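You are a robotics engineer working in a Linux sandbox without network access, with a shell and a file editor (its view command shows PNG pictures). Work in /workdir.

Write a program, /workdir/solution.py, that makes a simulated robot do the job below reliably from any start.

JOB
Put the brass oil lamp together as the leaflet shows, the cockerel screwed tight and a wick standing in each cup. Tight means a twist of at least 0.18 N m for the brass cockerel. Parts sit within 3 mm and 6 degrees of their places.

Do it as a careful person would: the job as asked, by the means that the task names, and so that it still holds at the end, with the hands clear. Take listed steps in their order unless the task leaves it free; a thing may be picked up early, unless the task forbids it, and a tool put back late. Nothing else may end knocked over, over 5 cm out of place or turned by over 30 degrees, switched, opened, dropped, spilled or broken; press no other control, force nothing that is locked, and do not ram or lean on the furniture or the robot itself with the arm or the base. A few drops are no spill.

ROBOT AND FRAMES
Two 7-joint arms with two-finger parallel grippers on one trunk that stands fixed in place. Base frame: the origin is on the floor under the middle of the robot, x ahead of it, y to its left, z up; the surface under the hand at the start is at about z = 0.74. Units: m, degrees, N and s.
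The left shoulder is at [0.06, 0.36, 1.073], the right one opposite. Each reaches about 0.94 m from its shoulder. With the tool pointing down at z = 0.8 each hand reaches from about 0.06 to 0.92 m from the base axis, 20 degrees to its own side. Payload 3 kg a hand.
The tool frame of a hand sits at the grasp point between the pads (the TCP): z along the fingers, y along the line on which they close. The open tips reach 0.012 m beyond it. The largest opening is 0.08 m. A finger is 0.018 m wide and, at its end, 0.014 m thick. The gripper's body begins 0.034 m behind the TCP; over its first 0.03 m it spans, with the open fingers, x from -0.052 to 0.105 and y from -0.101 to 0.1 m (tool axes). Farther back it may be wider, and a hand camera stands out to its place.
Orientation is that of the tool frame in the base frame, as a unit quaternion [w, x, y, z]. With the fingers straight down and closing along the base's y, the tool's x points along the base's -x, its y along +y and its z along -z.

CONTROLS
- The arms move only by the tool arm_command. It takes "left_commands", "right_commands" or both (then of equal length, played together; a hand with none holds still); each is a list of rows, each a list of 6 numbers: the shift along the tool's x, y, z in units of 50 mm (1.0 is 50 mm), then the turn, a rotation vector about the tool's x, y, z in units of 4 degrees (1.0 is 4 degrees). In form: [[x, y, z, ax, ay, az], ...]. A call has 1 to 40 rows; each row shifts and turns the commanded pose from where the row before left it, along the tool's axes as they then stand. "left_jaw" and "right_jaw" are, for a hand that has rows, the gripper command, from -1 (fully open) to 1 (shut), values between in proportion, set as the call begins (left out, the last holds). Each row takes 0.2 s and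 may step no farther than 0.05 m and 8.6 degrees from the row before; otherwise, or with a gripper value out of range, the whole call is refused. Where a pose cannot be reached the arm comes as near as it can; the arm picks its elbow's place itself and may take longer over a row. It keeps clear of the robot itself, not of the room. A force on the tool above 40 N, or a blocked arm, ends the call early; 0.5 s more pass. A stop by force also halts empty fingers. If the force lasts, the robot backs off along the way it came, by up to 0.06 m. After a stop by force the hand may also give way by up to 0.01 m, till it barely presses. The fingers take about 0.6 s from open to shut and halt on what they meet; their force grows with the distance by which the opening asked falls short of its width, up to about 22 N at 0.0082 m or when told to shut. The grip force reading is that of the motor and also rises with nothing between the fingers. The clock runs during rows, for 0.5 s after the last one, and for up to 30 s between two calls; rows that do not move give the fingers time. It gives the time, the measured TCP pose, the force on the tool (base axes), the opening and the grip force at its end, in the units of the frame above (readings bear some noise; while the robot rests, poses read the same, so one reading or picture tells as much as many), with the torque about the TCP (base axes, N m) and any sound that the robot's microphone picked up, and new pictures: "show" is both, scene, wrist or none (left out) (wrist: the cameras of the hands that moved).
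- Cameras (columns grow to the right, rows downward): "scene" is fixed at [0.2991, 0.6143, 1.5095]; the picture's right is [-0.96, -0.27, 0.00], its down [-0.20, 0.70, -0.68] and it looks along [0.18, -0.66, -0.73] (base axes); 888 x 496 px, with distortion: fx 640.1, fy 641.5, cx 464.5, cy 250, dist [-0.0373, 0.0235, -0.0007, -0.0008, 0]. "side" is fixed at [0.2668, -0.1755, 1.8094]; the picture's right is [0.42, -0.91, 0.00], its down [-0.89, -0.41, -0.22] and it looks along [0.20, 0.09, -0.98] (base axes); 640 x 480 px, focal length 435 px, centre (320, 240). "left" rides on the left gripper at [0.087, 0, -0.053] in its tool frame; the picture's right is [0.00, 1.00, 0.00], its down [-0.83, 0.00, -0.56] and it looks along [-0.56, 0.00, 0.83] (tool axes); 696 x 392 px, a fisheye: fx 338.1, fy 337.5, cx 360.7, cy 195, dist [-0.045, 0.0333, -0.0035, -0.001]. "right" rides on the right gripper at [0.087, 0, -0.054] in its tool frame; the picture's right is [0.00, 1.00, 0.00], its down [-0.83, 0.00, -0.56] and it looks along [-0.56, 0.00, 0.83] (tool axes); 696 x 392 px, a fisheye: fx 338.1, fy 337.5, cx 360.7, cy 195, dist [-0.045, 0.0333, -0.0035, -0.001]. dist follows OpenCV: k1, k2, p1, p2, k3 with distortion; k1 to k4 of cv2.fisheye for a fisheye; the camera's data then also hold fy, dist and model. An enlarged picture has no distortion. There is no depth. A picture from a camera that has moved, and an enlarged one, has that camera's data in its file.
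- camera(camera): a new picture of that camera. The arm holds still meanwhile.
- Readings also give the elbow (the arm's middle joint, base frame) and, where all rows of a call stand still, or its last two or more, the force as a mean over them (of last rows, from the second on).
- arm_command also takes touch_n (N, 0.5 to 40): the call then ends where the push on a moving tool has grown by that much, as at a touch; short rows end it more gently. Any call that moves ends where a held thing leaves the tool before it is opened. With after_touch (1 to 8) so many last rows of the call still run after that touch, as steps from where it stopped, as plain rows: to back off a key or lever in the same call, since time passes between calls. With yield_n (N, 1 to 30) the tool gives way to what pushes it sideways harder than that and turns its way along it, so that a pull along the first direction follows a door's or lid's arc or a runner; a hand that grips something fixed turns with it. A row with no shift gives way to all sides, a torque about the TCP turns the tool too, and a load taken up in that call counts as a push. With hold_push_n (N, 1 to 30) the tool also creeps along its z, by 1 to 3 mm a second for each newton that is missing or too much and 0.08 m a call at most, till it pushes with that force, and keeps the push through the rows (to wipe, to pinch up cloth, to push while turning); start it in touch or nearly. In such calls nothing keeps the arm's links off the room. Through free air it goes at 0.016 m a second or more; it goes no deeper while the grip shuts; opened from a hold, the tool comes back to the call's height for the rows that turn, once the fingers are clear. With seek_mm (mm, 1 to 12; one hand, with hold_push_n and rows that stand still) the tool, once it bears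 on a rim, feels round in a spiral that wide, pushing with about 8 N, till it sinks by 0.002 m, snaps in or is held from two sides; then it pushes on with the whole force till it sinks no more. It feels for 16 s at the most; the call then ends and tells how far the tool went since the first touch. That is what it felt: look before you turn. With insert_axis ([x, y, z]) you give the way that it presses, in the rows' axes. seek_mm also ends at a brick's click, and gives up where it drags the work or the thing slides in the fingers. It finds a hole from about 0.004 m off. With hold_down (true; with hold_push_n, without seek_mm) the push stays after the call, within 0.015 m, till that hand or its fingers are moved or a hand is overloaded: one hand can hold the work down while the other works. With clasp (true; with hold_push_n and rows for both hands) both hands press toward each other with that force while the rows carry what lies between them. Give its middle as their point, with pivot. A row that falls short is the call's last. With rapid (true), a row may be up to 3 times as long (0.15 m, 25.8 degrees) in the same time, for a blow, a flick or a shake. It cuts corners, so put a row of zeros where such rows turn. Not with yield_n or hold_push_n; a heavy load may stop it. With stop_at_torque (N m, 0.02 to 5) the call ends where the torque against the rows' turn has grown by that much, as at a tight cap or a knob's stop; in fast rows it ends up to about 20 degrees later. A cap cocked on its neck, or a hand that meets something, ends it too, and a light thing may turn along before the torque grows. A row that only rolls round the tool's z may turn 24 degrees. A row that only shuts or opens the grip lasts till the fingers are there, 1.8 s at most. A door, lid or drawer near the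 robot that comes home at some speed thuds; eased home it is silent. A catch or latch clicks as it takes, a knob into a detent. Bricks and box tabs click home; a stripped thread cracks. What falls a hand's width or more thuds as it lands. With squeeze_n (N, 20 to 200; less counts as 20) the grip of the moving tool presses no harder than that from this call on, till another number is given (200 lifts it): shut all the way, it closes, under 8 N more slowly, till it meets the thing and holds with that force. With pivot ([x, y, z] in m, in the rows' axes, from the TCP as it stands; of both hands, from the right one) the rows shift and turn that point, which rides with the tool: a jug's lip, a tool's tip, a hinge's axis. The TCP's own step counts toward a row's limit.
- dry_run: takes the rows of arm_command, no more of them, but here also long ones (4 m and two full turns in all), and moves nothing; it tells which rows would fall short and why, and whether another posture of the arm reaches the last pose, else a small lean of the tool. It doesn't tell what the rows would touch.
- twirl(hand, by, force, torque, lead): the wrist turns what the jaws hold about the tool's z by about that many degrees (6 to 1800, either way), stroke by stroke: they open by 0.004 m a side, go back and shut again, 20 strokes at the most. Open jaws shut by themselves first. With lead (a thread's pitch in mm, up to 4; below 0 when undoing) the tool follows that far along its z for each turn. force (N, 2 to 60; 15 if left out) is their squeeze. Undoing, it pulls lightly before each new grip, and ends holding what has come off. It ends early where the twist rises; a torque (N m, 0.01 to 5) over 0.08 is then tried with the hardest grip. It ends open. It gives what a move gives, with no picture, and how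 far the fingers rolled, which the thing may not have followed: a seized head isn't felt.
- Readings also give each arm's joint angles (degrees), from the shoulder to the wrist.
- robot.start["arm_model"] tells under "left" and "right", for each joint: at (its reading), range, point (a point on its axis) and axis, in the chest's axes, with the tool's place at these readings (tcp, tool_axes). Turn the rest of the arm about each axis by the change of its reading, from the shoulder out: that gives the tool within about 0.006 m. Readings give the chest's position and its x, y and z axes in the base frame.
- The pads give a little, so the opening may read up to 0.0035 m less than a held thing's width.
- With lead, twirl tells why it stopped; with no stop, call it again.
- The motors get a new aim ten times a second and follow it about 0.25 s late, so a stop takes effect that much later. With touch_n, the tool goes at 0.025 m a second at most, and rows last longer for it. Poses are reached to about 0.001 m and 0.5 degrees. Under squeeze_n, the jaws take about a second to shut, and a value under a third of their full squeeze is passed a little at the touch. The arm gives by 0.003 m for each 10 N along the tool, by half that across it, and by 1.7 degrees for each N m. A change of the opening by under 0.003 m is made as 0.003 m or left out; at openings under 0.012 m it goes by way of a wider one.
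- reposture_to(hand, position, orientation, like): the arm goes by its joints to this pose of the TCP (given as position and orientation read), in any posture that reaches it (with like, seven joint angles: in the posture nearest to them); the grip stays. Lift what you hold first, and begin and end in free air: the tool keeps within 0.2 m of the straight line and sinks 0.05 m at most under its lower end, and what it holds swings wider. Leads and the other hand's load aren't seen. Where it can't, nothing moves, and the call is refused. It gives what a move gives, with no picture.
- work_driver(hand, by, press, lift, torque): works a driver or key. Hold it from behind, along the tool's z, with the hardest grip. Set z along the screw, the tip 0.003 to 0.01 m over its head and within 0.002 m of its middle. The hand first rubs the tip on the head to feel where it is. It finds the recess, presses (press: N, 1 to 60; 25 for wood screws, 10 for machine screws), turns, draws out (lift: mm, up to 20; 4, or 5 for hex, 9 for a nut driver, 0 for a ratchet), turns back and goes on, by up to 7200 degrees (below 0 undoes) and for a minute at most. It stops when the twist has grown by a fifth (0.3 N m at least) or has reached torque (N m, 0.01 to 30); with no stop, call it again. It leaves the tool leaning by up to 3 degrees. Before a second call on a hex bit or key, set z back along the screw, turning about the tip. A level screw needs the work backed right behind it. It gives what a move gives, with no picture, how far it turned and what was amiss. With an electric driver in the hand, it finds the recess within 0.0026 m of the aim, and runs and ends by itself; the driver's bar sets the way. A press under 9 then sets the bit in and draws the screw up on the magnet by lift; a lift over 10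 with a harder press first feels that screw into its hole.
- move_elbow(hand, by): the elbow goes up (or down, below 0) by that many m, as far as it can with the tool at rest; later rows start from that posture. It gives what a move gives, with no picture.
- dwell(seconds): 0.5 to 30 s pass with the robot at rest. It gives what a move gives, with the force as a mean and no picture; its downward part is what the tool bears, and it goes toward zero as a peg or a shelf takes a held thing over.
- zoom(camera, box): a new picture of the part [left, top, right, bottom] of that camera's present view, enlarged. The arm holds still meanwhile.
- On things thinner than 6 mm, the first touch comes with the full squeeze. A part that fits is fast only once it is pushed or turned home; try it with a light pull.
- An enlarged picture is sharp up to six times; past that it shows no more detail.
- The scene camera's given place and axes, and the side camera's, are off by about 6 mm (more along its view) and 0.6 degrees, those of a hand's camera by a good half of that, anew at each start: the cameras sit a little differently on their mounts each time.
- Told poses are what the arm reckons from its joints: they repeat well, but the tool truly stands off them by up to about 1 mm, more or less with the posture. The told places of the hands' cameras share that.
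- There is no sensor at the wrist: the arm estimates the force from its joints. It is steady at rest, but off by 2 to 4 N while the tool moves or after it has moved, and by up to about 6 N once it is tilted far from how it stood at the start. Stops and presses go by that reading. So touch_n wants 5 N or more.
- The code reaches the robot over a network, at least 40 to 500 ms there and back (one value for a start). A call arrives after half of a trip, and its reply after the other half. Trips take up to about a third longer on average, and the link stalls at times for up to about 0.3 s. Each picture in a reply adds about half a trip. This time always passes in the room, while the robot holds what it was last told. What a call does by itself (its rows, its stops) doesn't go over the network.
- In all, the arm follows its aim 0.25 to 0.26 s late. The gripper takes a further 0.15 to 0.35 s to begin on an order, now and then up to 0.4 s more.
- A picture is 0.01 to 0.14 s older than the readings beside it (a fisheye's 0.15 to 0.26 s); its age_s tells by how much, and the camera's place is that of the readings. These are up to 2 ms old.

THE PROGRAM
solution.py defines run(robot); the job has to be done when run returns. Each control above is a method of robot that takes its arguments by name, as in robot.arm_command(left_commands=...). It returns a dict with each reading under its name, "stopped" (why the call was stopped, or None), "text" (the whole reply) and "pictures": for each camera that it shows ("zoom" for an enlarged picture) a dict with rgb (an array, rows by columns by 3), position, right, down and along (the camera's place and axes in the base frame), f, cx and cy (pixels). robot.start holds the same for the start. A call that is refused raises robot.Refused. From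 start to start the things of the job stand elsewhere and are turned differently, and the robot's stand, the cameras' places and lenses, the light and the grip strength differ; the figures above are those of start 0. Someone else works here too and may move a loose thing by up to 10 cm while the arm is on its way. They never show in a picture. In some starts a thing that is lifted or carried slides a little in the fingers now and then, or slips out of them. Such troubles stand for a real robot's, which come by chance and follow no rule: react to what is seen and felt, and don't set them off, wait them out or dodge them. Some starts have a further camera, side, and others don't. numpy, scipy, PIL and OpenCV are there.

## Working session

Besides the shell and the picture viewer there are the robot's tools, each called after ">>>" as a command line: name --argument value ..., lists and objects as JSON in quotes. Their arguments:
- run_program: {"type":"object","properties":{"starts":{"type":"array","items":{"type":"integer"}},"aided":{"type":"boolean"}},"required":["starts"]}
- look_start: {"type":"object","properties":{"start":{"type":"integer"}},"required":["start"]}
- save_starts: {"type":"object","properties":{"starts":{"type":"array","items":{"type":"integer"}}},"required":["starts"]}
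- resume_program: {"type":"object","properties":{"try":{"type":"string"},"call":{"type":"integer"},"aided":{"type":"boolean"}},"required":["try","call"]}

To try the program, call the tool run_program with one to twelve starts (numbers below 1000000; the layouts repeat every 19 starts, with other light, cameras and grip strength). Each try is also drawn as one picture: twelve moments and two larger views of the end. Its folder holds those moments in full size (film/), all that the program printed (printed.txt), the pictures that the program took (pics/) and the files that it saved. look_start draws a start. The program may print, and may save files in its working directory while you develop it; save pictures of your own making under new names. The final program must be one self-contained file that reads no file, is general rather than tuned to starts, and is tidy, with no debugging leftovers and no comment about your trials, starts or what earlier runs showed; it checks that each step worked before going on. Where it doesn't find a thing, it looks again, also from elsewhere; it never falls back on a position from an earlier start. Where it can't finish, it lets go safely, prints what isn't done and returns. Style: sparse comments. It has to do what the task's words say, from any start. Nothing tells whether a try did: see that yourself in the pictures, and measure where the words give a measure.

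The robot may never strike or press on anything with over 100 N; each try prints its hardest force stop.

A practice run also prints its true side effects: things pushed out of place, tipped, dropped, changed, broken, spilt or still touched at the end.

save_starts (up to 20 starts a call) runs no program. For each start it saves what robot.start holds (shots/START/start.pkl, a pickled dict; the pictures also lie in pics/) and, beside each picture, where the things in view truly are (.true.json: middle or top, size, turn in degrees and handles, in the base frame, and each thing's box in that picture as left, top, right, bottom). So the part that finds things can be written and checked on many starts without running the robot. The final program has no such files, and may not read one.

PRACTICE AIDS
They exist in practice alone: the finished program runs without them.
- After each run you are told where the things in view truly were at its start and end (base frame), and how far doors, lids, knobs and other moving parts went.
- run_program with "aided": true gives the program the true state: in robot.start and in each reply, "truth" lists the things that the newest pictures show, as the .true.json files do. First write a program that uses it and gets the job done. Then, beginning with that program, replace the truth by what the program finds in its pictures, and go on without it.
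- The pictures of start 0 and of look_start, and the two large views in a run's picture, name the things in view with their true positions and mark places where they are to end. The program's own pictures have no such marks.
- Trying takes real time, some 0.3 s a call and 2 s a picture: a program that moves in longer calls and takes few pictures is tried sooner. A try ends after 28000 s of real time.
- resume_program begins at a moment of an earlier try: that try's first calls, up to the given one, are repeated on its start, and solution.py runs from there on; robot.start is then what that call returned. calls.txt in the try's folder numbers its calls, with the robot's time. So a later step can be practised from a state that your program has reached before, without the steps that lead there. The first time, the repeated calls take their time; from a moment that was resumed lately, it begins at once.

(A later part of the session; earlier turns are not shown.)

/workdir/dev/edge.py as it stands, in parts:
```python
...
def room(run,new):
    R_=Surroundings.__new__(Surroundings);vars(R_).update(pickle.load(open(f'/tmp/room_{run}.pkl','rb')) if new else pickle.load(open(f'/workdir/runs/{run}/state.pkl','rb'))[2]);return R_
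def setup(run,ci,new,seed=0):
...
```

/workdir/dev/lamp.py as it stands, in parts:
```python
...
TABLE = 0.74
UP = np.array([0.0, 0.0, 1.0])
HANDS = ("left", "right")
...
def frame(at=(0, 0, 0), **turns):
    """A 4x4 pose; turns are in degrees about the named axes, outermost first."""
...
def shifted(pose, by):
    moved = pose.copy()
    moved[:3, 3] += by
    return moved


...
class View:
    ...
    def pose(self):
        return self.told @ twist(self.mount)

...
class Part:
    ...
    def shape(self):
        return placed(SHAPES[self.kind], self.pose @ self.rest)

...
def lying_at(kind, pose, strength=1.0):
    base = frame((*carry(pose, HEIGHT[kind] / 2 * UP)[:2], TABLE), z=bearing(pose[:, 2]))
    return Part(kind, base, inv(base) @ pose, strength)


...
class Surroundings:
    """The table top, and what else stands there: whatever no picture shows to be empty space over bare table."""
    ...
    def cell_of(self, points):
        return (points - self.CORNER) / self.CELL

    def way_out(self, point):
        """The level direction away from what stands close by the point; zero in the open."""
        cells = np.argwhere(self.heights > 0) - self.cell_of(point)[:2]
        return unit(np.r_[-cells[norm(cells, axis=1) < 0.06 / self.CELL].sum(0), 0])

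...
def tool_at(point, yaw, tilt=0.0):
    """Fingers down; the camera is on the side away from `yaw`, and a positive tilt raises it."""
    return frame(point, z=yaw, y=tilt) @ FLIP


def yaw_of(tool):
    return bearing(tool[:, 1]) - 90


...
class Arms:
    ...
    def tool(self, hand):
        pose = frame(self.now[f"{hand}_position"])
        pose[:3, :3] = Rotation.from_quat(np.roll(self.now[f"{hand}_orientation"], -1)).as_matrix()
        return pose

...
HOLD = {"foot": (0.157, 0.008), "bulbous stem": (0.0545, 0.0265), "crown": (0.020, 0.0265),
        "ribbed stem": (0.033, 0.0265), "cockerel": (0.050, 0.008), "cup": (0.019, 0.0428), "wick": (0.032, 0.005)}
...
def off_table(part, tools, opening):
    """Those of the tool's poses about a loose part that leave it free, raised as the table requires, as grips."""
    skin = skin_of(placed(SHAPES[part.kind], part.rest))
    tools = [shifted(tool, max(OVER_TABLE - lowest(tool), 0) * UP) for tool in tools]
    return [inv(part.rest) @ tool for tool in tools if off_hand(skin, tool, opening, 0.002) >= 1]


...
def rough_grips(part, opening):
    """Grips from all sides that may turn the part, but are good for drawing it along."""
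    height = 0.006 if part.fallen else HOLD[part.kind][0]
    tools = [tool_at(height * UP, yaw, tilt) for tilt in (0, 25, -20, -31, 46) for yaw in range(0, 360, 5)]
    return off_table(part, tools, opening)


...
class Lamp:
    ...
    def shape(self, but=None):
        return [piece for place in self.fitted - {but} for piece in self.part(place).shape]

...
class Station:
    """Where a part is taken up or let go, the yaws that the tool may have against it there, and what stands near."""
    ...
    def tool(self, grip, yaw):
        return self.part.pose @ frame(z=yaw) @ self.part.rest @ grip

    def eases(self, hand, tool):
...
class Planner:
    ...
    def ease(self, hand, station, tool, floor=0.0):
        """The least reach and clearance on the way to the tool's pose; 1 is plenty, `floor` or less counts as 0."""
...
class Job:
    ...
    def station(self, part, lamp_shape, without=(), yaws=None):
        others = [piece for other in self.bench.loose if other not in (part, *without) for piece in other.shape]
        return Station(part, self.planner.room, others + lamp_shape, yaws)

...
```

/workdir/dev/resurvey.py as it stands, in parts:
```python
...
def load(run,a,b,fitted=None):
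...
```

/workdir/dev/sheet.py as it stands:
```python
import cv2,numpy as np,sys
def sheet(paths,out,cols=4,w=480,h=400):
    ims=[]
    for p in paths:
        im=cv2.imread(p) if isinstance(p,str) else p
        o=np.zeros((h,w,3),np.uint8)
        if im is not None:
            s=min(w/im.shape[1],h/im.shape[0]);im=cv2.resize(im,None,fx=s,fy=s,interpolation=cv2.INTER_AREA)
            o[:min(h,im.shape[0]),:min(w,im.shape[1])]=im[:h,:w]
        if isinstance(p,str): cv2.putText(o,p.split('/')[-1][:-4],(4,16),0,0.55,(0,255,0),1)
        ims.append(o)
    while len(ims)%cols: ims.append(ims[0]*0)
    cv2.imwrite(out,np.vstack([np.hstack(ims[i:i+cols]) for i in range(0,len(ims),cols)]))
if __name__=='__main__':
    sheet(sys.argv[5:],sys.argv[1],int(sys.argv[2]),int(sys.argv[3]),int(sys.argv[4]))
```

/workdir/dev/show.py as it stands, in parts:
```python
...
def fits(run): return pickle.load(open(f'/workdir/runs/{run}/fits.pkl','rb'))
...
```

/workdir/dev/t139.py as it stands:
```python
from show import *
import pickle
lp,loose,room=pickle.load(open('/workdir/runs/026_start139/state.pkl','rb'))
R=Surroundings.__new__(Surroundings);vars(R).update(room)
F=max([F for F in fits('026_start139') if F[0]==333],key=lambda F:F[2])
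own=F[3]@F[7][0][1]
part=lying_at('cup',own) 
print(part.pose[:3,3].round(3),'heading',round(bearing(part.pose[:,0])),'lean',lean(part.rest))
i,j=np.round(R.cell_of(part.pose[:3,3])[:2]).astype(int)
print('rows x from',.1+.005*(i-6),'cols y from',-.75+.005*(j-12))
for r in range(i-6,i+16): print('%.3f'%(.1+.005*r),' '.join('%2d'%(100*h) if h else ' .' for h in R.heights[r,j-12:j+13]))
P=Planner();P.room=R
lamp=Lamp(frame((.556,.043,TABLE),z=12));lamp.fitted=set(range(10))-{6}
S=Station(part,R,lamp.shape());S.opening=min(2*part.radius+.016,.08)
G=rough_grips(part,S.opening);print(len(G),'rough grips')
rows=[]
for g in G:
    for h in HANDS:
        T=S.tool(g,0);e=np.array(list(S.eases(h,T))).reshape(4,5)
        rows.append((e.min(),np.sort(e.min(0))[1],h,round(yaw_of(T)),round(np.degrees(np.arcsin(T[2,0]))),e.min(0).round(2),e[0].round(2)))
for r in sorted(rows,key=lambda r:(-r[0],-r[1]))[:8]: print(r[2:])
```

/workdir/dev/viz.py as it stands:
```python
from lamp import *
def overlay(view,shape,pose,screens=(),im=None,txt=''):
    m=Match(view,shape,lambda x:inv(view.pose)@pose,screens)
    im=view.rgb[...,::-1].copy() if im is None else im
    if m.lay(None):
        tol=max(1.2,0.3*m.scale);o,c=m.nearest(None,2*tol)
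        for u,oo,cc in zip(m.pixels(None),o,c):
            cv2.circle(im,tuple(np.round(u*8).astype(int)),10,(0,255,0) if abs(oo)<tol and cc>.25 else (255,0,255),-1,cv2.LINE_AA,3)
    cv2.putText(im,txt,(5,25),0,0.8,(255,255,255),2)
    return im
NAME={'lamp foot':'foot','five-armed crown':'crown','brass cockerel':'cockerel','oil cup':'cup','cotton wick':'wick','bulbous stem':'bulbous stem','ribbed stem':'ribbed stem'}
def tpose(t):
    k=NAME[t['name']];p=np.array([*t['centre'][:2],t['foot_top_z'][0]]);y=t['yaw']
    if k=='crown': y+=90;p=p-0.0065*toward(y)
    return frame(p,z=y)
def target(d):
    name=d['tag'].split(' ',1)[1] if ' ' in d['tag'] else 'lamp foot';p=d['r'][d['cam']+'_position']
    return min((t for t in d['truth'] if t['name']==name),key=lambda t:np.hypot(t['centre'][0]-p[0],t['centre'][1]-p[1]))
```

```bash
cd /workdir/dev; export OMP_NUM_THREADS=1; python3 t139.py; grep -n "SETBACK\|TRUTH\|take " ../runs/026_start139/log.txt | head -40 | cut -c1-200; ls ../runs/026_start139 ../runs/026_start139/film; nproc
```

```text
[0.76  0.157 0.74 ] heading 178 lean 17.999999999999986
rows x from 0.73 cols y from 0.09499999999999997
0.730  .  .  .  .  .  .  .  .  .  .  .  .  .  .  .  .  .  .  .  .  .  .  .  .  .
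0.735  .  .  .  .  .  .  .  .  .  .  .  .  .  .  .  .  .  .  .  .  .  .  .  .  .
0.740  .  .  .  .  .  .  .  .  .  .  .  .  .  .  .  .  .  .  .  .  .  .  .  .  .
0.745  .  .  .  .  .  .  .  .  .  .  .  .  .  .  .  .  .  .  .  .  .  .  .  .  .
0.750  .  .  .  .  .  .  .  .  .  .  .  .  .  .  .  .  .  .  .  .  .  .  .  .  .
0.755  .  .  .  .  .  .  .  .  .  .  .  .  .  .  .  .  .  .  .  .  .  .  .  .  .
0.760  .  .  .  .  .  .  .  .  .  .  .  .  .  .  .  .  .  .  .  .  .  .  .  .  .
0.765  .  .  .  .  .  .  .  .  .  .  .  .  .  .  .  .  .  .  .  .  .  .  .  .  .
0.770  .  .  .  .  .  .  .  .  .  .  .  .  .  .  .  .  .  .  .  .  .  . 10 10 10
0.775  .  .  2  2  2  2  2  2  2  2  2  2  2  2  2  2  2 17 17 15 15 14 13 12 11
0.780  4  4  4  4  4  4  4  4  4  4  4  4  4  4  4  4  4  4 17 17 15 15 14 13 12
0.785  5  5  5  5  5  5  5  5  5  5  5  5  5  5  5  5  5  5  5 17 17 15 15 14 13
0.790  7  7  7  7  7  7  7  7  7  7  7  7  7  7  7  7  7  7  7  7 17 17 15 15 14
0.795  8  8  8  8  8  8  8  8  8  8  8  8  8  8  8  8  8  8  8  8  8 17 17 15 15
0.800 10 10 10 10 10 10 10 10 10 10 10 10 10 10 10 10 10 10 10 10 10 10 17 17 15
0.805 11 11 11 11 11 11 11 11 11 11 11 11 11 11 11 11 11 11 11 11 11 11 11 17 17
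0.810 13 13 13 13 13 13 13 13 13 13 13 13 13 13 13 13 13 13 13 13 13 13 13 17 17
0.815 14 14 14 14 14 14 14 14 14 14 14 14 14 14 14 14 14 14 14 14 14 14 14 14 13
0.820 16 16 16 16 16 16 16 16 16 16 16 16 16 16 16 16 16 16 16 16 16 16 16 16 14
0.825 17 17 17 17 17 17 17 17 17 17 17 17 17 17 17 17 17 17 17 17 17 17 17 17 16
0.830 18 18 18 18 18 18 18 18 18 18 18 18 18 18 18 18 18 18 18 18 18 18 18 18 17
0.835 20 20 20 20 20 20 20 20 20 20 20 20 20 20 20 20 20 20 20 20 20 20 20 20 18
360 rough grips
('left', -57, -31, array([1.52, 3.87, 1.  , 0.  , 1.02]), array([1.52, 3.87, 1.  , 0.  , 1.02]))
('left', -52, -31, array([1.43, 4.01, 1.  , 0.  , 1.12]), array([1.43, 4.01, 1.  , 0.  , 1.12]))
('left', -47, -31, array([1.35, 4.12, 1.  , 0.  , 1.23]), array([1.35, 4.12, 1.  , 0.  , 1.23]))
('left', -42, -31, array([1.27, 4.22, 1.  , 0.  , 0.93]), array([1.27, 4.22, 1.  , 0.  , 0.93]))
('left', -62, -31, array([1.61, 3.72, 1.  , 0.  , 0.91]), array([1.61, 3.72, 1.  , 0.  , 0.91]))
('left', -67, -31, array([1.7 , 3.54, 1.  , 0.  , 0.81]), array([1.7 , 3.54, 1.  , 0.  , 0.81]))
('left', -27, -20, array([1.48, 3.85, 1.  , 0.  , 0.76]), array([1.48, 3.85, 1.  , 0.  , 0.76]))
('left', -32, -20, array([1.5 , 3.81, 1.  , 0.  , 0.72]), array([1.5 , 3.81, 1.  , 0.  , 0.72]))
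9:[44 81s] take bulbous stem left ease 1.20 (0.414 0.198 0.794 y-75 t-0) -> place 1 (0.556 0.042 0.891 y-78 t-0)
21:[63 104s] take wick left ease 0.64 (0.719 0.109 0.772 y0 t-0) -> place None (0.390 -0.000 0.772 y-90 t-0)
30:[80 130s] take crown left ease 1.20 (0.641 0.273 0.760 y-60 t-0) -> place 2 (0.557 0.044 0.891 y-60 t-0)
31:[83 136s]    TRUTH new cotton wick [0.39, -0.001, 0.757] tilt 0 [0.74, 0.774]
37:[88 144s] SETBACK stopped in row 4 (left hand): the held thing left the tool; the commanded pose is now the measured one
44:[114 174s] take crown left ease 1.20 (0.641 0.273 0.760 y-130 t-0) -> place 2 (0.556 0.043 0.891 y-60 t-0)
55:[133 211s] take ribbed stem left ease 1.20 (0.399 -0.101 0.773 y-105 t-0) -> place 3 (0.556 0.043 0.901 y-78 t-0)
61:[141 222s] SETBACK stopped in row 4 (left hand): the held thing left the tool; the commanded pose is now the measured one
62:[148 231s]    TRUTH new ribbed stem [0.397, -0.101, 0.761] tilt 0 [0.74, 0.782]
66:[164 246s] take ribbed stem left ease 1.20 (0.395 -0.101 0.773 y-90 t-0) -> place 3 (0.557 0.042 0.901 y-78 t-0)
78:[184 276s] take cockerel right ease 1.20 (0.358 0.323 0.790 y80 t-0) -> place 4 (0.556 0.043 0.960 y-213 t-0)
134:[298 520s] take cup left ease 1.13 (0.631 0.153 0.759 y-105 t-18) -> place 6 (0.564 0.108 0.864 y-97 t-18)
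140:[307 535s] SETBACK stopped in row 6 (left hand): the held thing left the tool; the commanded pose is now the measured one
141:[314 542s]    TRUTH new oil cup [0.76, 0.157, 0.753] tilt 16 [0.735, 0.771]
152:[335 566s] take cup left ease 1.13 (0.506 -0.159 0.759 y-30 t-18) -> place 7 (0.497 0.070 0.864 y-25 t-18)
163:[355 598s] take cup right ease 1.13 (0.593 -0.082 0.759 y-240 t-18) -> place 9 (0.588 -0.015 0.864 y-241 t-18)
177:[377 628s] take cup left ease 1.13 (0.417 -0.255 0.759 y-90 t-18) -> place 5 (0.621 0.054 0.864 y-169 t-18)
180:[382 637s]    TRUTH new oil cup [0.426, -0.196, 0.751] tilt 0 [0.74, 0.762]
182:[382 637s] SETBACK the cup has moved
187:[405 663s] take cup left ease 1.13 (0.423 -0.197 0.759 y-90 t-18) -> place 5 (0.621 0.056 0.864 y-169 t-18)
201:[427 698s] take cup right ease 1.13 (0.630 -0.213 0.759 y-225 t-18) -> place 8 (0.512 -0.006 0.864 y47 t-18)
216:[445 725s] SETBACK no hand can bring the cup to its place
223:[466 749s] SETBACK no hand can bring the cup to its place
231:[485 774s] SETBACK no hand can bring the cup to its place
238:[503 796s] SETBACK no hand can bring the cup to its place
259:    if len(_S['set']) > _MAX_SETBACKS: raise SystemExit('too many setbacks')
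../runs/026_start139:
calls.txt
film
film.png
fits.pkl
log.txt
pics
printed.txt
solution.py
state.pkl

../runs/026_start139/film:
00_0s.png
01_25s.png
02_81s.png
03_103s.png
04_134s.png
05_173s.png
06_246s.png
07_309s.png
08_391s.png
09_493s.png
10_683s.png
11_796s.png
1
```

View /workdir/start0/pics/000_scene.png

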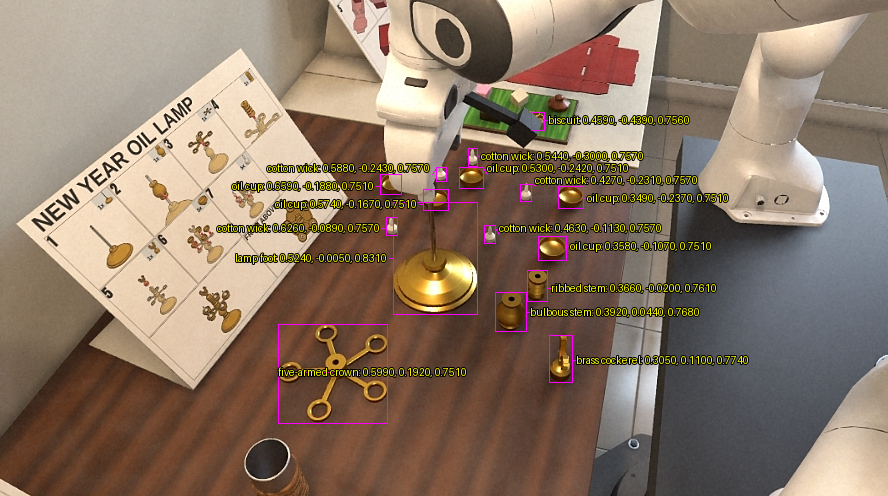

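```bash
cd /workdir/dev; export OMP_NUM_THREADS=1; ls /tmp/room_026_start139.pkl; cat > t139b.py <<'EOF'
from show import *
import pickle,sys
sys.path.insert(0,'/workdir/dev')
from mock import R as ROB
R=Surroundings.__new__(Surroundings);vars(R).update(pickle.load(open('/tmp/room_026_start139.pkl','rb')))
F=max([F for F in fits('026_start139') if F[0]==333],key=lambda F:F[2])
own=F[3]@F[7][0][1]
part=lying_at('cup',own)
i,j=np.round(R.cell_of(part.pose[:3,3])[:2]).astype(int)
for r in range(i+1,i+12): print('%.3f'%(.1+.005*r),' '.join('%2d'%(100*h) if h else ' .' for h in R.heights[r,j-12:j+20]))
lamp=Lamp(frame((.556,.043,TABLE),z=12));lamp.fitted=set(range(10))-{6}
S=Station(part,R,lamp.shape());S.opening=min(2*part.radius+.016,.08)
out=R.way_out(part.pose[:3,3]);print(out)
S.fixed=S.fixed-.007*out
G=rough_grips(part,S.opening);print(len(G),'rough grips')
rows=[]
for g in G:
    for h in HANDS:
        T=shifted(S.tool(g,0),.003*out);e=np.array(list(S.eases(h,T))).reshape(4,5)
        rows.append((e.min(),np.sort(e.min(0))[1],h,round(yaw_of(T)),round(np.degrees(np.arcsin(T[2,0]))),e.min(0).round(2),e[0].round(2)))
for r in sorted(rows,key=lambda r:(-r[0],-r[1]))[:12]: print(r[2:])
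EOF
python3 t139b.py
```

```text
/tmp/room_026_start139.pkl
0.765  .  .  .  .  .  .  .  .  .  .  .  .  .  .  .  .  .  .  .  .  .  .  .  .  .  .  .  .  2  2  2  2
0.770  .  .  .  .  .  .  .  .  .  .  .  .  .  .  .  .  .  .  .  .  .  .  2  2  2  2  2  2  6  6  5  4
0.775  .  .  2  2  2  2  2  2  2  2  2  2  2  2  2  4  4  4  4  4  4  4  4  4  4  4  4  4  4  6  6  4
0.780  4  4  4  4  4  4  4  4  4  4  4  4  4  4  4  5  5  5  5  5  5  5  5  5  5  5  5  5  5  5  6  6
0.785  5  5  5  5  5  5  5  5  5  5  5  5  5  5  5  7  7  7  7  7  7  7  7  7  7  7  7  7  7  7  7  6
0.790  7  7  7  7  7  7  7  7  7  7  7  7  7  7  7  8  8  8  8  8  8  8  8  8  8  8  8  8  8  8  8  7
0.795  8  8  8  8  8  8  8  8  8  8  8  8  8  8  8 10 10 10 10 10 10 10 10 10 10 10 10 10 10 10  9  8
0.800 10 10 10 10 10 10 10 10 10 10 10 10 10 10 10 11 11 11 11 11 11 11 11 11 11 11 11 11 11 11 10  9
0.805 11 11 11 11 11 11 11 11 11 11 11 11 11 11 11 13 13 13 13 13 13 13 13 13 13 13 13 13 13 12 11 10
0.810 13 13 13 13 13 13 13 13 13 13 13 13 13 13 13 14 14 14 14 14 14 14 14 14 14 14 14 14 14 13 12 11
0.815 14 14 14 14 14 14 14 14 14 14 14 14 14 14 14 16 16 16 16 16 16 16 16 16 16 16 16 15 15 14 13 12
[-0.99919809 -0.04003981  0.        ]
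360 rough grips
('left', -192, 46, array([0.55, 4.31, 0.16, 0.26, 0.73]), array([0.57, 4.67, 1.  , 0.26, 0.73]))
('left', -2, -20, array([1.49, 3.91, 1.  , 0.17, 0.16]), array([1.49, 3.91, 1.  , 0.17, 0.16]))
('left', 3, -20, array([1.52, 3.87, 1.  , 0.17, 0.12]), array([1.52, 3.87, 1.  , 0.17, 0.12]))
('left', 8, -20, array([1.55, 3.81, 1.  , 0.13, 0.1 ]), array([1.55, 3.81, 1.  , 0.13, 0.1 ]))
('left', 13, -20, array([1.59, 3.73, 1.  , 0.08, 0.1 ]), array([1.59, 3.73, 1.  , 0.08, 0.1 ]))
('left', -7, -20, array([1.47, 3.95, 1.  , 0.05, 0.22]), array([1.47, 3.95, 1.  , 0.05, 0.22]))
('left', -67, -20, array([1.81, 3.27, 1.  , 0.  , 1.02]), array([1.81, 3.27, 1.  , 0.  , 1.02]))
('left', -62, -20, array([1.76, 3.4 , 1.  , 0.  , 1.22]), array([1.76, 3.4 , 1.  , 0.  , 1.22]))
('left', -57, -20, array([1.7 , 3.51, 1.  , 0.  , 1.39]), array([1.7 , 3.51, 1.  , 0.  , 1.39]))
('left', -52, -20, array([1.65, 3.62, 1.  , 0.  , 1.54]), array([1.65, 3.62, 1.  , 0.  , 1.54]))
('left', -47, -20, array([1.6 , 3.71, 1.  , 0.  , 1.39]), array([1.6 , 3.71, 1.  , 0.  , 1.39]))
('left', -42, -20, array([1.56, 3.79, 1.  , 0.  , 1.24]), array([1.56, 3.79, 1.  , 0.  , 1.24]))
```

```bash
cd /workdir/dev; cat pics.py; grep -n "zoom\|camera" ../runs/026_start139/calls.txt | sed -n 1,400p | awk -F: '$1>305 && $1<336' | cut -c1-140; ls ../runs/026_start139/pics | tail -130 | head -30
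```

```text
from show import *
run=sys.argv[1];ims=[]
for n in sys.argv[2:]:
    d=picture(run,int(n));im=d['rgb'][...,::-1].copy();cv2.putText(im,n,(10,40),0,1.2,(0,255,0),2);ims.append(im);print(n,np.round(d['position'],3))
sheet(ims,'/workdir/dev/a.jpg',min(len(ims),3),420,420)
314:314 541.6 s camera
315:315 541.7 s camera
317:317 544.1 s camera
318:318 544.2 s camera
320:320 546.5 s camera
321:321 546.6 s camera
323:323 550.0 s camera
324:324 550.1 s camera
329:329 559.5 s zoom
333:333 565.5 s zoom
359_right.json
359_right.png
361_left.json
361_left.png
362_right.json
362_right.png
365_left.json
365_left.png
366_right.json
366_right.png
371_zoom.json
371_zoom.png
375_zoom.json
375_zoom.png
380_zoom.json
380_zoom.png
382_zoom.json
382_zoom.png
389_zoom.json
389_zoom.png
390_zoom.json
390_zoom.png
395_zoom.json
395_zoom.png
402_zoom.json
402_zoom.png
404_zoom.json
404_zoom.png
412_zoom.json
412_zoom.png
```

```bash
cd /workdir/dev; export OMP_NUM_THREADS=1; python3 pics.py 026_start139 314 317 320 323 329 333
```

```text
314 [0.403 0.522 1.167]
317 [0.342 0.208 1.174]
320 [0.564 0.209 1.173]
323 [0.726 0.539 1.168]
329 [0.494 0.145 1.112]
333 [0.659 0.328 1.106]
```

View /workdir/dev/a.jpg

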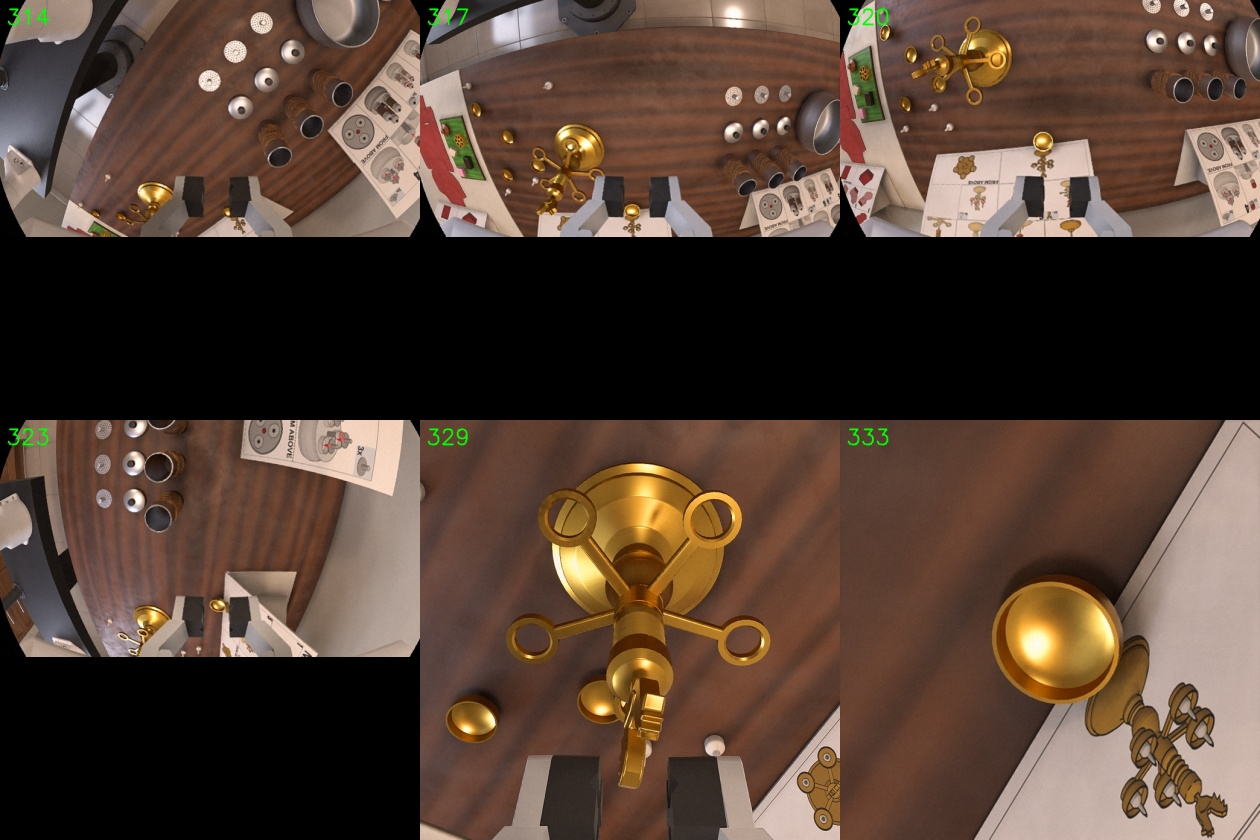

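```bash
cd /workdir/dev; export OMP_NUM_THREADS=1; cat > edge2.py <<'EOF'
"""best take ease by option set"""
from edge import *
runs=[f.split('/')[-2] for f in sorted(glob.glob('/workdir/runs/02[36]_start*/state.pkl'))]
NAMES=['roll','stretch','skin','fixed','arm']
def best(job,p,tilts,back,give):
    pl=job.planner;S=job.station(p,job.bench.lamp.shape());S.opening=min(2*p.radius+.016,.08);out=pl.room.way_out(p.pose[:3,3])
    S.fixed=S.fixed-give*out
    h=.006 if p.fallen else HOLD[p.kind][0]
    G=off_table(p,[tool_at(h*UP,y,t) for t in tilts for y in range(0,360,5)],S.opening)
    b=(0,None,None)
    for g in G:
        T=shifted(S.tool(g,0),back*out)
        for hand in HANDS:
            e=pl.ease(hand,S,T,b[0])
            if e>b[0]: b=(e,hand,T)
    return b,S,out
if __name__=='__main__':
  for name,opt in {'now':((0,25,-20,-31,46),.003,.007),'tilts':((0,-7,-14,-21,-31,25,35,46,58),.003,.007),'tilts+back':((0,-7,-14,-21,-31,25,35,46,58),.007,.007)}.items():
    E=collections.defaultdict(list);W=collections.Counter()
    for run in runs:
        for ci in (1,3,5):
            s=setup(run,ci,1)
            if not s: continue
            (e,h,T),S,out=best(*s,*opt);E[ci].append(e)
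            if T is not None: W[round(np.degrees(np.arcsin(T[2,0])))]+=1
    print(name,{ci:(len(v),int((np.array(v)>.1).sum()),int((np.array(v)>.25).sum())) for ci,v in E.items()},sorted(W.items()),flush=True)
EOF
time python3 edge2.py
```

```text
now {1: (24, 8, 8), 3: (24, 6, 5), 5: (24, 12, 10)} [(-31, 18), (-20, 4), (46, 6)]
tilts {1: (24, 8, 8), 3: (24, 7, 5), 5: (24, 12, 10)} [(-31, 18), (-21, 2), (-14, 2), (-7, 1), (46, 4), (58, 2)]
tilts+back {1: (24, 9, 8), 3: (24, 7, 7), 5: (24, 13, 12)} [(-31, 16), (-21, 9), (-14, 2), (-7, 2), (46, 4), (58, 3)]
real	1m41.861s
user	1m40.654s
sys	0m0.897s
```

```bash
cd /workdir/dev; export OMP_NUM_THREADS=1; cat > edge3.py <<'EOF'
from edge import *
runs=[f.split('/')[-2] for f in sorted(glob.glob('/workdir/runs/02[36]_start*/state.pkl'))]
for ci in (1,3):
  for run in runs:
    s=setup(run,ci,1)
    if not s: continue
    job,p=s;pl=job.planner;S=job.station(p,job.bench.lamp.shape());S.opening=min(2*p.radius+.016,.08);out=pl.room.way_out(p.pose[:3,3])
    S.fixed=S.fixed-.007*out
    G=off_table(p,[tool_at(.006*UP,y,t) for t in (0,-10,-20,-31,35,46) for y in range(0,360,10)],S.opening)
    E=np.array([np.array(list(S.eases(h,shifted(S.tool(g,0),.006*out)))).reshape(4,5).min(0) for g in G for h in HANDS])
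    lampd=p.pose[:2,3]-job.bench.lamp.pose[:2,3]
    print(ci,run[9:],p.pose[:2,3].round(2),'lamp',lampd.round(2),'all %.2f'%E.min(1).max(),'without',*['%s %.2f'%(n,np.delete(E,k,1).min(1).max()) for n,k in (('roll',0),('str',1),('skin',2),('fix',3),('arm',4),('skin+arm',[2,4]))],flush=True)
EOF
time python3 edge3.py
```

```text
1 108 [0.82 0.02] lamp [ 0.19 -0.01] all 0.00 without roll 0.00 str 0.00 skin 0.00 fix 0.24 arm 0.00 skin+arm 0.59
1 109 [0.76 0.07] lamp [ 0.2 -0.1] all 0.09 without roll 0.09 str 0.09 skin 0.09 fix 1.00 arm 0.14 skin+arm 0.44
1 110 [0.9  0.02] lamp [ 0.29 -0.13] all -1.03 without roll -1.03 str 0.45 skin -1.03 fix -1.03 arm -0.45 skin+arm -0.45
1 111 [0.82 0.1 ] lamp [0.31 0.09] all 0.31 without roll 0.31 str 0.31 skin 0.31 fix 1.00 arm 0.40 skin+arm 0.40
1 112 [ 0.82 -0.07] lamp [0.25 0.  ] all 0.00 without roll 0.00 str 0.00 skin 0.00 fix 0.99 arm 0.27 skin+arm 0.48
1 113 [0.9  0.12] lamp [0.25 0.06] all 0.00 without roll 0.00 str 0.14 skin 0.00 fix 0.14 arm 0.24 skin+arm 0.47
1 114 [ 0.73 -0.07] lamp [ 0.2  -0.06] all 0.00 without roll 0.00 str 0.00 skin 0.00 fix 1.00 arm 0.29 skin+arm 0.56
1 115 [ 0.75 -0.04] lamp [ 0.18 -0.08] all 0.00 without roll 0.00 str 0.00 skin 0.01 fix 0.81 arm 0.00 skin+arm 0.43
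1 116 [0.87 0.14] lamp [0.19 0.08] all 0.00 without roll 0.00 str 0.00 skin 0.00 fix 0.52 arm 0.03 skin+arm 0.49
1 117 [0.77 0.04] lamp [0.33 0.08] all 0.50 without roll 0.50 str 0.50 skin 0.50 fix 1.00 arm 0.50 skin+arm 0.50
1 118 [0.83 0.03] lamp [ 0.12 -0.09] all 0.00 without roll 0.00 str 0.00 skin 0.32 fix 0.23 arm 0.00 skin+arm 0.57
1 119 [0.77 0.15] lamp [0.2  0.05] all 0.00 without roll 0.00 str 0.00 skin 0.00 fix 0.37 arm 0.00 skin+arm 0.40
1 132 [ 0.88 -0.22] lamp [ 0.23 -0.28] all 0.45 without roll 0.45 str 0.45 skin 0.45 fix 1.00 arm 0.45 skin+arm 0.45
1 133 [0.74 0.03] lamp [0.22 0.04] all 0.00 without roll 0.00 str 0.00 skin 0.00 fix 0.95 arm 0.22 skin+arm 0.47
1 134 [0.77 0.06] lamp [0.2  0.02] all 0.00 without roll 0.00 str 0.00 skin 0.00 fix 0.85 arm 0.00 skin+arm 0.46
1 135 [0.86 0.06] lamp [0.19 0.  ] all -0.19 without roll -0.19 str 0.00 skin -0.19 fix -0.19 arm 0.00 skin+arm 0.42
1 136 [0.79 0.17] lamp [0.35 0.2 ] all 0.45 without roll 0.45 str 0.45 skin 0.45 fix 1.00 arm 0.53 skin+arm 0.53
1 137 [ 0.83 -0.06] lamp [ 0.12 -0.17] all 0.54 without roll 0.54 str 0.54 skin 0.54 fix 1.00 arm 0.54 skin+arm 0.54
1 138 [0.78 0.14] lamp [0.21 0.04] all 0.00 without roll 0.00 str 0.00 skin 0.00 fix 0.48 arm 0.20 skin+arm 0.59
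1 139 [0.76 0.11] lamp [0.21 0.07] all 0.00 without roll 0.00 str 0.00 skin 0.00 fix 1.00 arm 0.33 skin+arm 0.63
1 140 [ 0.84 -0.17] lamp [ 0.21 -0.2 ] all 0.36 without roll 0.36 str 0.36 skin 0.36 fix 1.00 arm 0.36 skin+arm 0.36
1 141 [ 0.8  -0.06] lamp [ 0.12 -0.04] all 0.00 without roll 0.00 str 0.00 skin 0.00 fix 0.23 arm 0.00 skin+arm 0.50
1 142 [ 0.88 -0.15] lamp [ 0.22 -0.17] all 0.69 without roll 0.69 str 0.69 skin 0.69 fix 0.94 arm 0.69 skin+arm 0.69
1 143 [0.88 0.25] lamp [0.28 0.22] all 0.39 without roll 0.39 str 0.39 skin 0.39 fix 1.00 arm 0.67 skin+arm 0.67
3 108 [0.83 0.11] lamp [0.2  0.08] all 0.00 without roll 0.00 str 0.00 skin 0.00 fix 0.45 arm 0.15 skin+arm 0.35
3 109 [0.77 0.14] lamp [ 0.21 -0.04] all 0.00 without roll 0.00 str 0.00 skin 0.00 fix 0.34 arm 0.00 skin+arm 0.57
3 110 [0.9  0.21] lamp [0.3  0.06] all -0.03 without roll -0.03 str 0.14 skin -0.03 fix -0.03 arm 0.61 skin+arm 0.61
3 111 [0.81 0.05] lamp [0.3  0.04] all 0.31 without roll 0.31 str 0.31 skin 0.31 fix 1.00 arm 0.59 skin+arm 0.59
3 112 [ 0.81 -0.15] lamp [ 0.24 -0.08] all 0.00 without roll 0.00 str 0.00 skin 0.00 fix 1.00 arm 0.35 skin+arm 0.59
3 113 [ 0.88 -0.22] lamp [ 0.24 -0.28] all 0.45 without roll 0.45 str 0.45 skin 0.45 fix 1.00 arm 0.45 skin+arm 0.45
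3 114 [ 0.73 -0.1 ] lamp [ 0.21 -0.09] all 0.00 without roll 0.00 str 0.00 skin 0.00 fix 1.00 arm 0.32 skin+arm 0.32
3 115 [0.76 0.01] lamp [ 0.19 -0.04] all 0.00 without roll 0.00 str 0.00 skin 0.00 fix 0.34 arm 0.00 skin+arm 0.54
3 116 [ 0.84 -0.16] lamp [ 0.16 -0.22] all 0.41 without roll 0.41 str 0.41 skin 0.41 fix 1.00 arm 0.41 skin+arm 0.41
3 117 [ 0.74 -0.17] lamp [ 0.31 -0.14] all 0.52 without roll 0.52 str 0.52 skin 0.52 fix 1.00 arm 0.52 skin+arm 0.52
3 118 [ 0.84 -0.01] lamp [ 0.13 -0.12] all 0.00 without roll 0.00 str 0.00 skin 0.11 fix 0.29 arm 0.00 skin+arm 0.27
3 119 [0.79 0.03] lamp [ 0.22 -0.07] all 0.00 without roll 0.00 str 0.00 skin 0.00 fix 0.77 arm 0.11 skin+arm 0.31
3 132 [ 0.88 -0.09] lamp [ 0.24 -0.15] all 0.36 without roll 0.36 str 0.36 skin 0.48 fix 0.59 arm 0.36 skin+arm 0.48
3 133 [ 0.73 -0.12] lamp [ 0.2  -0.12] all 0.05 without roll 0.05 str 0.05 skin 0.43 fix 1.00 arm 0.45 skin+arm 0.52
3 134 [0.79 0.1 ] lamp [0.22 0.06] all 0.00 without roll 0.00 str 0.00 skin 0.00 fix 1.00 arm 0.04 skin+arm 0.38
3 135 [0.86 0.03] lamp [ 0.18 -0.03] all -0.56 without roll -0.56 str 0.00 skin -0.56 fix -0.56 arm 0.00 skin+arm 0.39
3 136 [0.78 0.12] lamp [0.35 0.15] all 0.50 without roll 0.50 str 0.50 skin 0.50 fix 1.00 arm 0.50 skin+arm 0.50
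3 137 [0.84 0.03] lamp [ 0.13 -0.08] all 0.00 without roll 0.00 str 0.00 skin 0.00 fix 0.00 arm 0.00 skin+arm 0.27
3 138 [0.79 0.09] lamp [ 0.22 -0.01] all 0.00 without roll 0.00 str 0.00 skin 0.00 fix 0.28 arm 0.00 skin+arm 0.24
3 139 [0.76 0.15] lamp [0.21 0.1 ] all 0.00 without roll 0.00 str 0.00 skin 0.26 fix 1.00 arm 0.38 skin+arm 0.57
3 140 [0.89 0.11] lamp [0.26 0.08] all 0.00 without roll 0.00 str 0.01 skin 0.00 fix 0.17 arm 0.36 skin+arm 0.58
3 141 [ 0.8  -0.13] lamp [ 0.12 -0.11] all 0.05 without roll 0.05 str 0.05 skin 0.24 fix 1.00 arm 0.05 skin+arm 0.67
3 142 [0.89 0.  ] lamp [ 0.23 -0.03] all -0.98 without roll -0.98 str 0.00 skin -0.98 fix -0.98 arm -0.45 skin+arm -0.45
3 143 [ 0.9  -0.05] lamp [ 0.3  -0.08] all -0.39 without roll -0.39 str 0.39 skin -0.39 fix -0.39 arm -0.34 skin+arm -0.34
real	1m23.674s
user	1m22.638s
sys	0m0.588s
```

```bash
cd /workdir/runs; for d in 013_* 014_* 018_* 023_* 026_*; do [ -f $d/log.txt ] || continue; python3 - $d <<'EOF'
import sys,re
L=open(sys.argv[1]+'/log.txt').read().split('\n');last=None
for i,l in enumerate(L):
    m=re.search(r'\] take (.*?) (left|right) ease \S+ \((\S+) (\S+)',l)
    if m: last=m
    if 'SETBACK' in l and ('left the tool' in l or 'slipped' in l) and last:
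        arm=[x for x in L[max(0,i-2):i] if ' arm ' in x]
        z=re.search(r'\[([-\d.]+), ([-\d.]+), ([-\d.]+)\]',arm[-1]).groups() if arm else ''
        k=last[1].split()[0]
        t=[x for x in L[i:i+25] if 'TRUTH new' in x and k in x]
        print(sys.argv[1][:3],sys.argv[1][9:],k,last[3],last[4],'hand',*z,'->',re.sub(r'.*?\] +TRUTH new [a-z -]+','',t[0])[:36] if t else 'same place')
EOF
done
```

```text
013 11 crown 0.578 0.278 hand 0.5782 0.279 0.8604 -> [0.576, 0.271, 0.751] tilt 0 [0.74, 
013 11 wick 0.621 -0.221 hand 0.6113 -0.1603 1.0694 -> [0.614, -0.198, 0.757] tilt 0 [0.74,
013 17 crown 0.657 0.123 hand 0.6588 0.1262 0.8596 -> same place
013 17 crown 0.658 0.124 hand 0.6617 0.1245 0.8607 -> [0.665, 0.129, 0.751] tilt 0 [0.74, 
014 11 cockerel 0.450 -0.089 hand 0.4497 -0.0901 0.8896 -> [0.539, -0.051, 0.75] tilt 102 [0.72
014 21 crown 0.710 0.294 hand 0.7106 0.294 0.8597 -> [0.719, 0.297, 0.751] tilt 0 [0.74, 
014 21 cup 0.392 -0.143 hand 0.3904 -0.1701 0.8549 -> [0.4, -0.159, 0.751] tilt 0 [0.74, 0
014 21 cup 0.392 -0.143 hand 0.3904 -0.1701 0.8549 -> [0.4, -0.159, 0.751] tilt 0 [0.74, 0
014 22 wick 0.406 -0.313 hand 0.4203 -0.2877 1.0641 -> [0.449, -0.268, 0.746] tilt 108 [0.7
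014 33 cup 0.394 0.010 hand 0.3887 0.0387 0.8549 -> [0.378, 0.021, 0.751] tilt 0 [0.74, 
014 33 cup 0.394 0.010 hand 0.3887 0.0387 0.8549 -> [0.378, 0.021, 0.751] tilt 0 [0.74, 
014 7 wick 0.753 -0.125 hand 0.7224 -0.1556 0.8608 -> [0.859, -0.07, 0.746] tilt 108 [0.72
018 89 cup 0.484 -0.006 hand 0.4744 0.0361 0.8479 -> [0.481, 0.0, 0.751] tilt 0 [0.74, 0.
018 91 wick 0.769 -0.121 hand 0.6883 -0.0828 1.0704 -> [0.732, -0.161, 0.746] tilt 108 [0.7
018 91 wick 0.882 -0.232 hand 0.7637 -0.1114 1.0704 -> [0.775, -0.128, 0.757] tilt 0 [0.74,
018 98 bulbous 0.491 -0.219 hand 0.4888 -0.2195 0.8946 -> same place
018 98 crown 0.623 0.172 hand 0.6226 0.1708 0.9796 -> [0.637, 0.169, 0.751] tilt 0 [0.74, 
018 98 cup 0.594 -0.245 hand 0.5666 -0.2424 0.855 -> [0.519, -0.284, 0.751] tilt 180 [0.7
023 115 cup 0.407 -0.241 hand 0.4141 -0.213 0.855 -> [0.405, -0.21, 0.751] tilt 0 [0.74, 
023 119 bulbous 0.348 0.268 hand 0.3544 0.2667 0.8944 -> [0.359, 0.271, 0.768] tilt 0 [0.74, 
023 119 cup 0.513 -0.167 hand 0.539 -0.1536 0.8557 -> [0.489, -0.08, 0.751] tilt 180 [0.74
023 119 wick 0.574 -0.139 hand 0.5729 -0.0583 1.0701 -> [0.523, -0.068, 0.746] tilt 108 [0.7
026 138 cup 0.648 -0.236 hand 0.6398 -0.1977 1.0678 -> [0.419, -0.082, 0.844] tilt 92 [0.81
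026 139 crown 0.641 0.273 hand 0.6414 0.2736 0.8598 -> same place
026 139 ribbed 0.399 -0.101 hand 0.4032 -0.0995 0.8744 -> [0.397, -0.101, 0.761] tilt 0 [0.74,
026 139 cup 0.631 0.153 hand 0.635 0.1782 1.0681 -> [0.76, 0.157, 0.753] tilt 16 [0.735,
026 143 cup 0.830 0.007 hand 0.8036 -0.0212 0.8491 -> [0.809, -0.017, 0.751] tilt 0 [0.74,
```

```bash
cd /workdir; cp -r src dev/src_027pre; cat dev/ed.py; cat dev/mock.py; cat dev/lab.py | head -80
```

```text
def sub(p,*pairs):
    p='/workdir/'+p; s=open(p).read()
    for a,b in pairs:
        if isinstance(a,tuple):
            i=s.index(a[0]); j=s.index(a[1],i) if a[1] else len(s); s=s[:i]+b+s[j:]
        else:
            assert a in s,(p,a); s=s.replace(a,b)
    open(p,'w').write(s)
"""mock.py layouts... [-v] [-fall kind] [-move] : the planner alone"""
import sys,pickle,time,glob
sys.path.insert(0,'/workdir/dev')
from lamp import *
class R: start={}; Refused=KeyError
class Moved(Exception): pass
def play(s,v=False,tweak=None,mover=None):
    job=Job(R); b=job.bench; b.lamp.pose,b.loose,job.planner.room=pickle.load(open(f'/workdir/dev/worlds/{s}.pkl','rb'))
    out=[];H=job.handler; cur={}
    job.arms.make_way=lambda h:None; job.arms.reaches=lambda *a:True; b.take_stock=lambda:None; H.withdraw=lambda:None; job.inspect=lambda:True
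    def take(w):
        cur['n']=cur.get('n',0)+1
        if mover and mover(job,w.source.part,cur['n'],out): raise Moved()
        b.loose.remove(w.source.part); cur['w']=w; return True
    def least(w): return min(job.planner.ease(w.hand,w.source,w.take),job.planner.ease(w.hand,w.goal,w.leave))
    def stand(h,leave):
        w=cur['w'];p=w.source.part;T=leave@inv(w.take)@p.pose@p.rest;l=lean(T)
        if l<RIGHTS_ITSELF: q=Part(p.kind,frame((*T[:2,3],TABLE),z=bearing(T[:,0])))
        else: q=Part(p.kind,frame(w.goal.part.pose[:3,3],z=bearing(T[:,2])),p.rest if abs(l-lean(p.rest))<5 else (UPRIGHT if p.kind=='cup' else FALLEN[p.kind][0]))
        b.loose.append(q); out.append(f"[{p.kind[:3]}{h[0]}{least(w):.1f}{' %.0f>%.0f'%(lean(p.rest),l) if p.fallen else ''}]")
    def fit(h,goal,leave):
        w=cur['w']; b.lamp.fitted.add(goal.place); b.lamp.tight=True; out.append(f"{w.source.part.kind[:2]}{h[0]}{least(w):.1f}"[:7].replace('0.','.').replace('1.0',''))
        if tweak: tweak(job)
    def move_foot(h,take,spot): out.append(f"<foot {b.lamp.pose[:2,3].round(2)}>{spot[:2].round(2)}>"); b.lamp.pose[:3,3]=spot
    def draw_out(h,src,take,shift):
        p=src.part;p.pose[:3,3]+=shift;out.append(f"[draw>{p.kind[:3]}{h[0]} {norm(shift)*100:.0f}cm {job.planner.ease(h,src,take):.1f}]")
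    H.take,H.stand,H.fit,H.move_foot,H.draw_out=take,stand,fit,move_foot,draw_out
    if tweak: tweak(job)
    t=time.time(); done=False
    for k in range(45):
        try:
            done=job.advance()
            if done: break
        except Moved: job.surveyed=False
        except Setback as e: out.append(f'SETBACK {e} '+' '.join(f'{p.kind[:3]}{p.pose[:2,3].round(2)}' for p in b.loose[:4])); break
    return done,f"{s} {'ok' if done else 'FAIL'} {time.time()-t:.0f}s @{b.lamp.pose[:2,3].round(2)} "+' '.join(out)
if __name__=='__main__':
    L=[int(a) for a in sys.argv[1:] if a.isdigit()] or sorted(int(f.split('/')[-1][:-4]) for f in glob.glob('/workdir/dev/worlds/*.pkl'))
    from multiprocessing import Pool
    with Pool(2) as P:
        for d,line in P.imap(play,L): print(line,flush=True)

_MAX_SETBACKS = 14
def _run(robot):
    job = Job(robot); b = job.bench; job.take_stock()
    rng = np.random.default_rng(int(abs(b.lamp.pose[0, 3]) * 1e7)); res = []
    for kind in _LAB:
        ways = []
        for part in [p for p in b.loose if p.kind == kind and not p.fallen]:
            src = job.station(part, b.lamp.shape()); grip = tool_at(HOLD[kind][0] * UP, 0, -28)
            spots = job.free_spots(part, b.lamp)[:12]; rng.shuffle(spots)
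            for spot in spots[:4]:
                yaws = list(rng.permutation(np.arange(0, 360, 15))[:8])
                w = job.planner.way(src, job.resting(part, spot, settled(kind, frame(y=84)), yaws), [grip])
                if w and w.ease > .6: ways.append(w); break
            if ways: break
        if not ways: res.append(kind[:3] + ':skip'); continue
        _log('LAB lay', kind); n0 = len(_S['set']); steps = 0
        job.attempt(lambda: job.follow(ways[0])); job.surveyed = False
        for _ in range(14):
            if job.arms.loads: job.attempt(lambda: job.set_down(*job.arms.loads)); continue
            if not job.surveyed: job.attempt(job.take_stock); continue
            down = [p for p in b.loose if p.fallen]
            if not down:
                p = min((p for p in b.loose if p.kind == kind), key=lambda p: norm(p.pose[:2, 3] - ways[0].goal.part.pose[:2, 3])) if kind in ('ribbed stem',) else None
                if p is None: break
                h = next(b.tour(p.pose[:3, 3], (5, 20))); s = b.close_look(h, p, .012)
                if not s or not s.fallen: break
                p.pose, p.rest = s.pose, s.rest; continue
            w = job.way_up(down[0], b.lamp)
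            if not w: res.append('noway'); break
            steps += bool(job.attempt(lambda: job.follow(w)))
        res.append(f"{kind[:3]}:{steps}/{len(_S['set']) - n0}")
    job.attempt(job.retire); print(*res)
```

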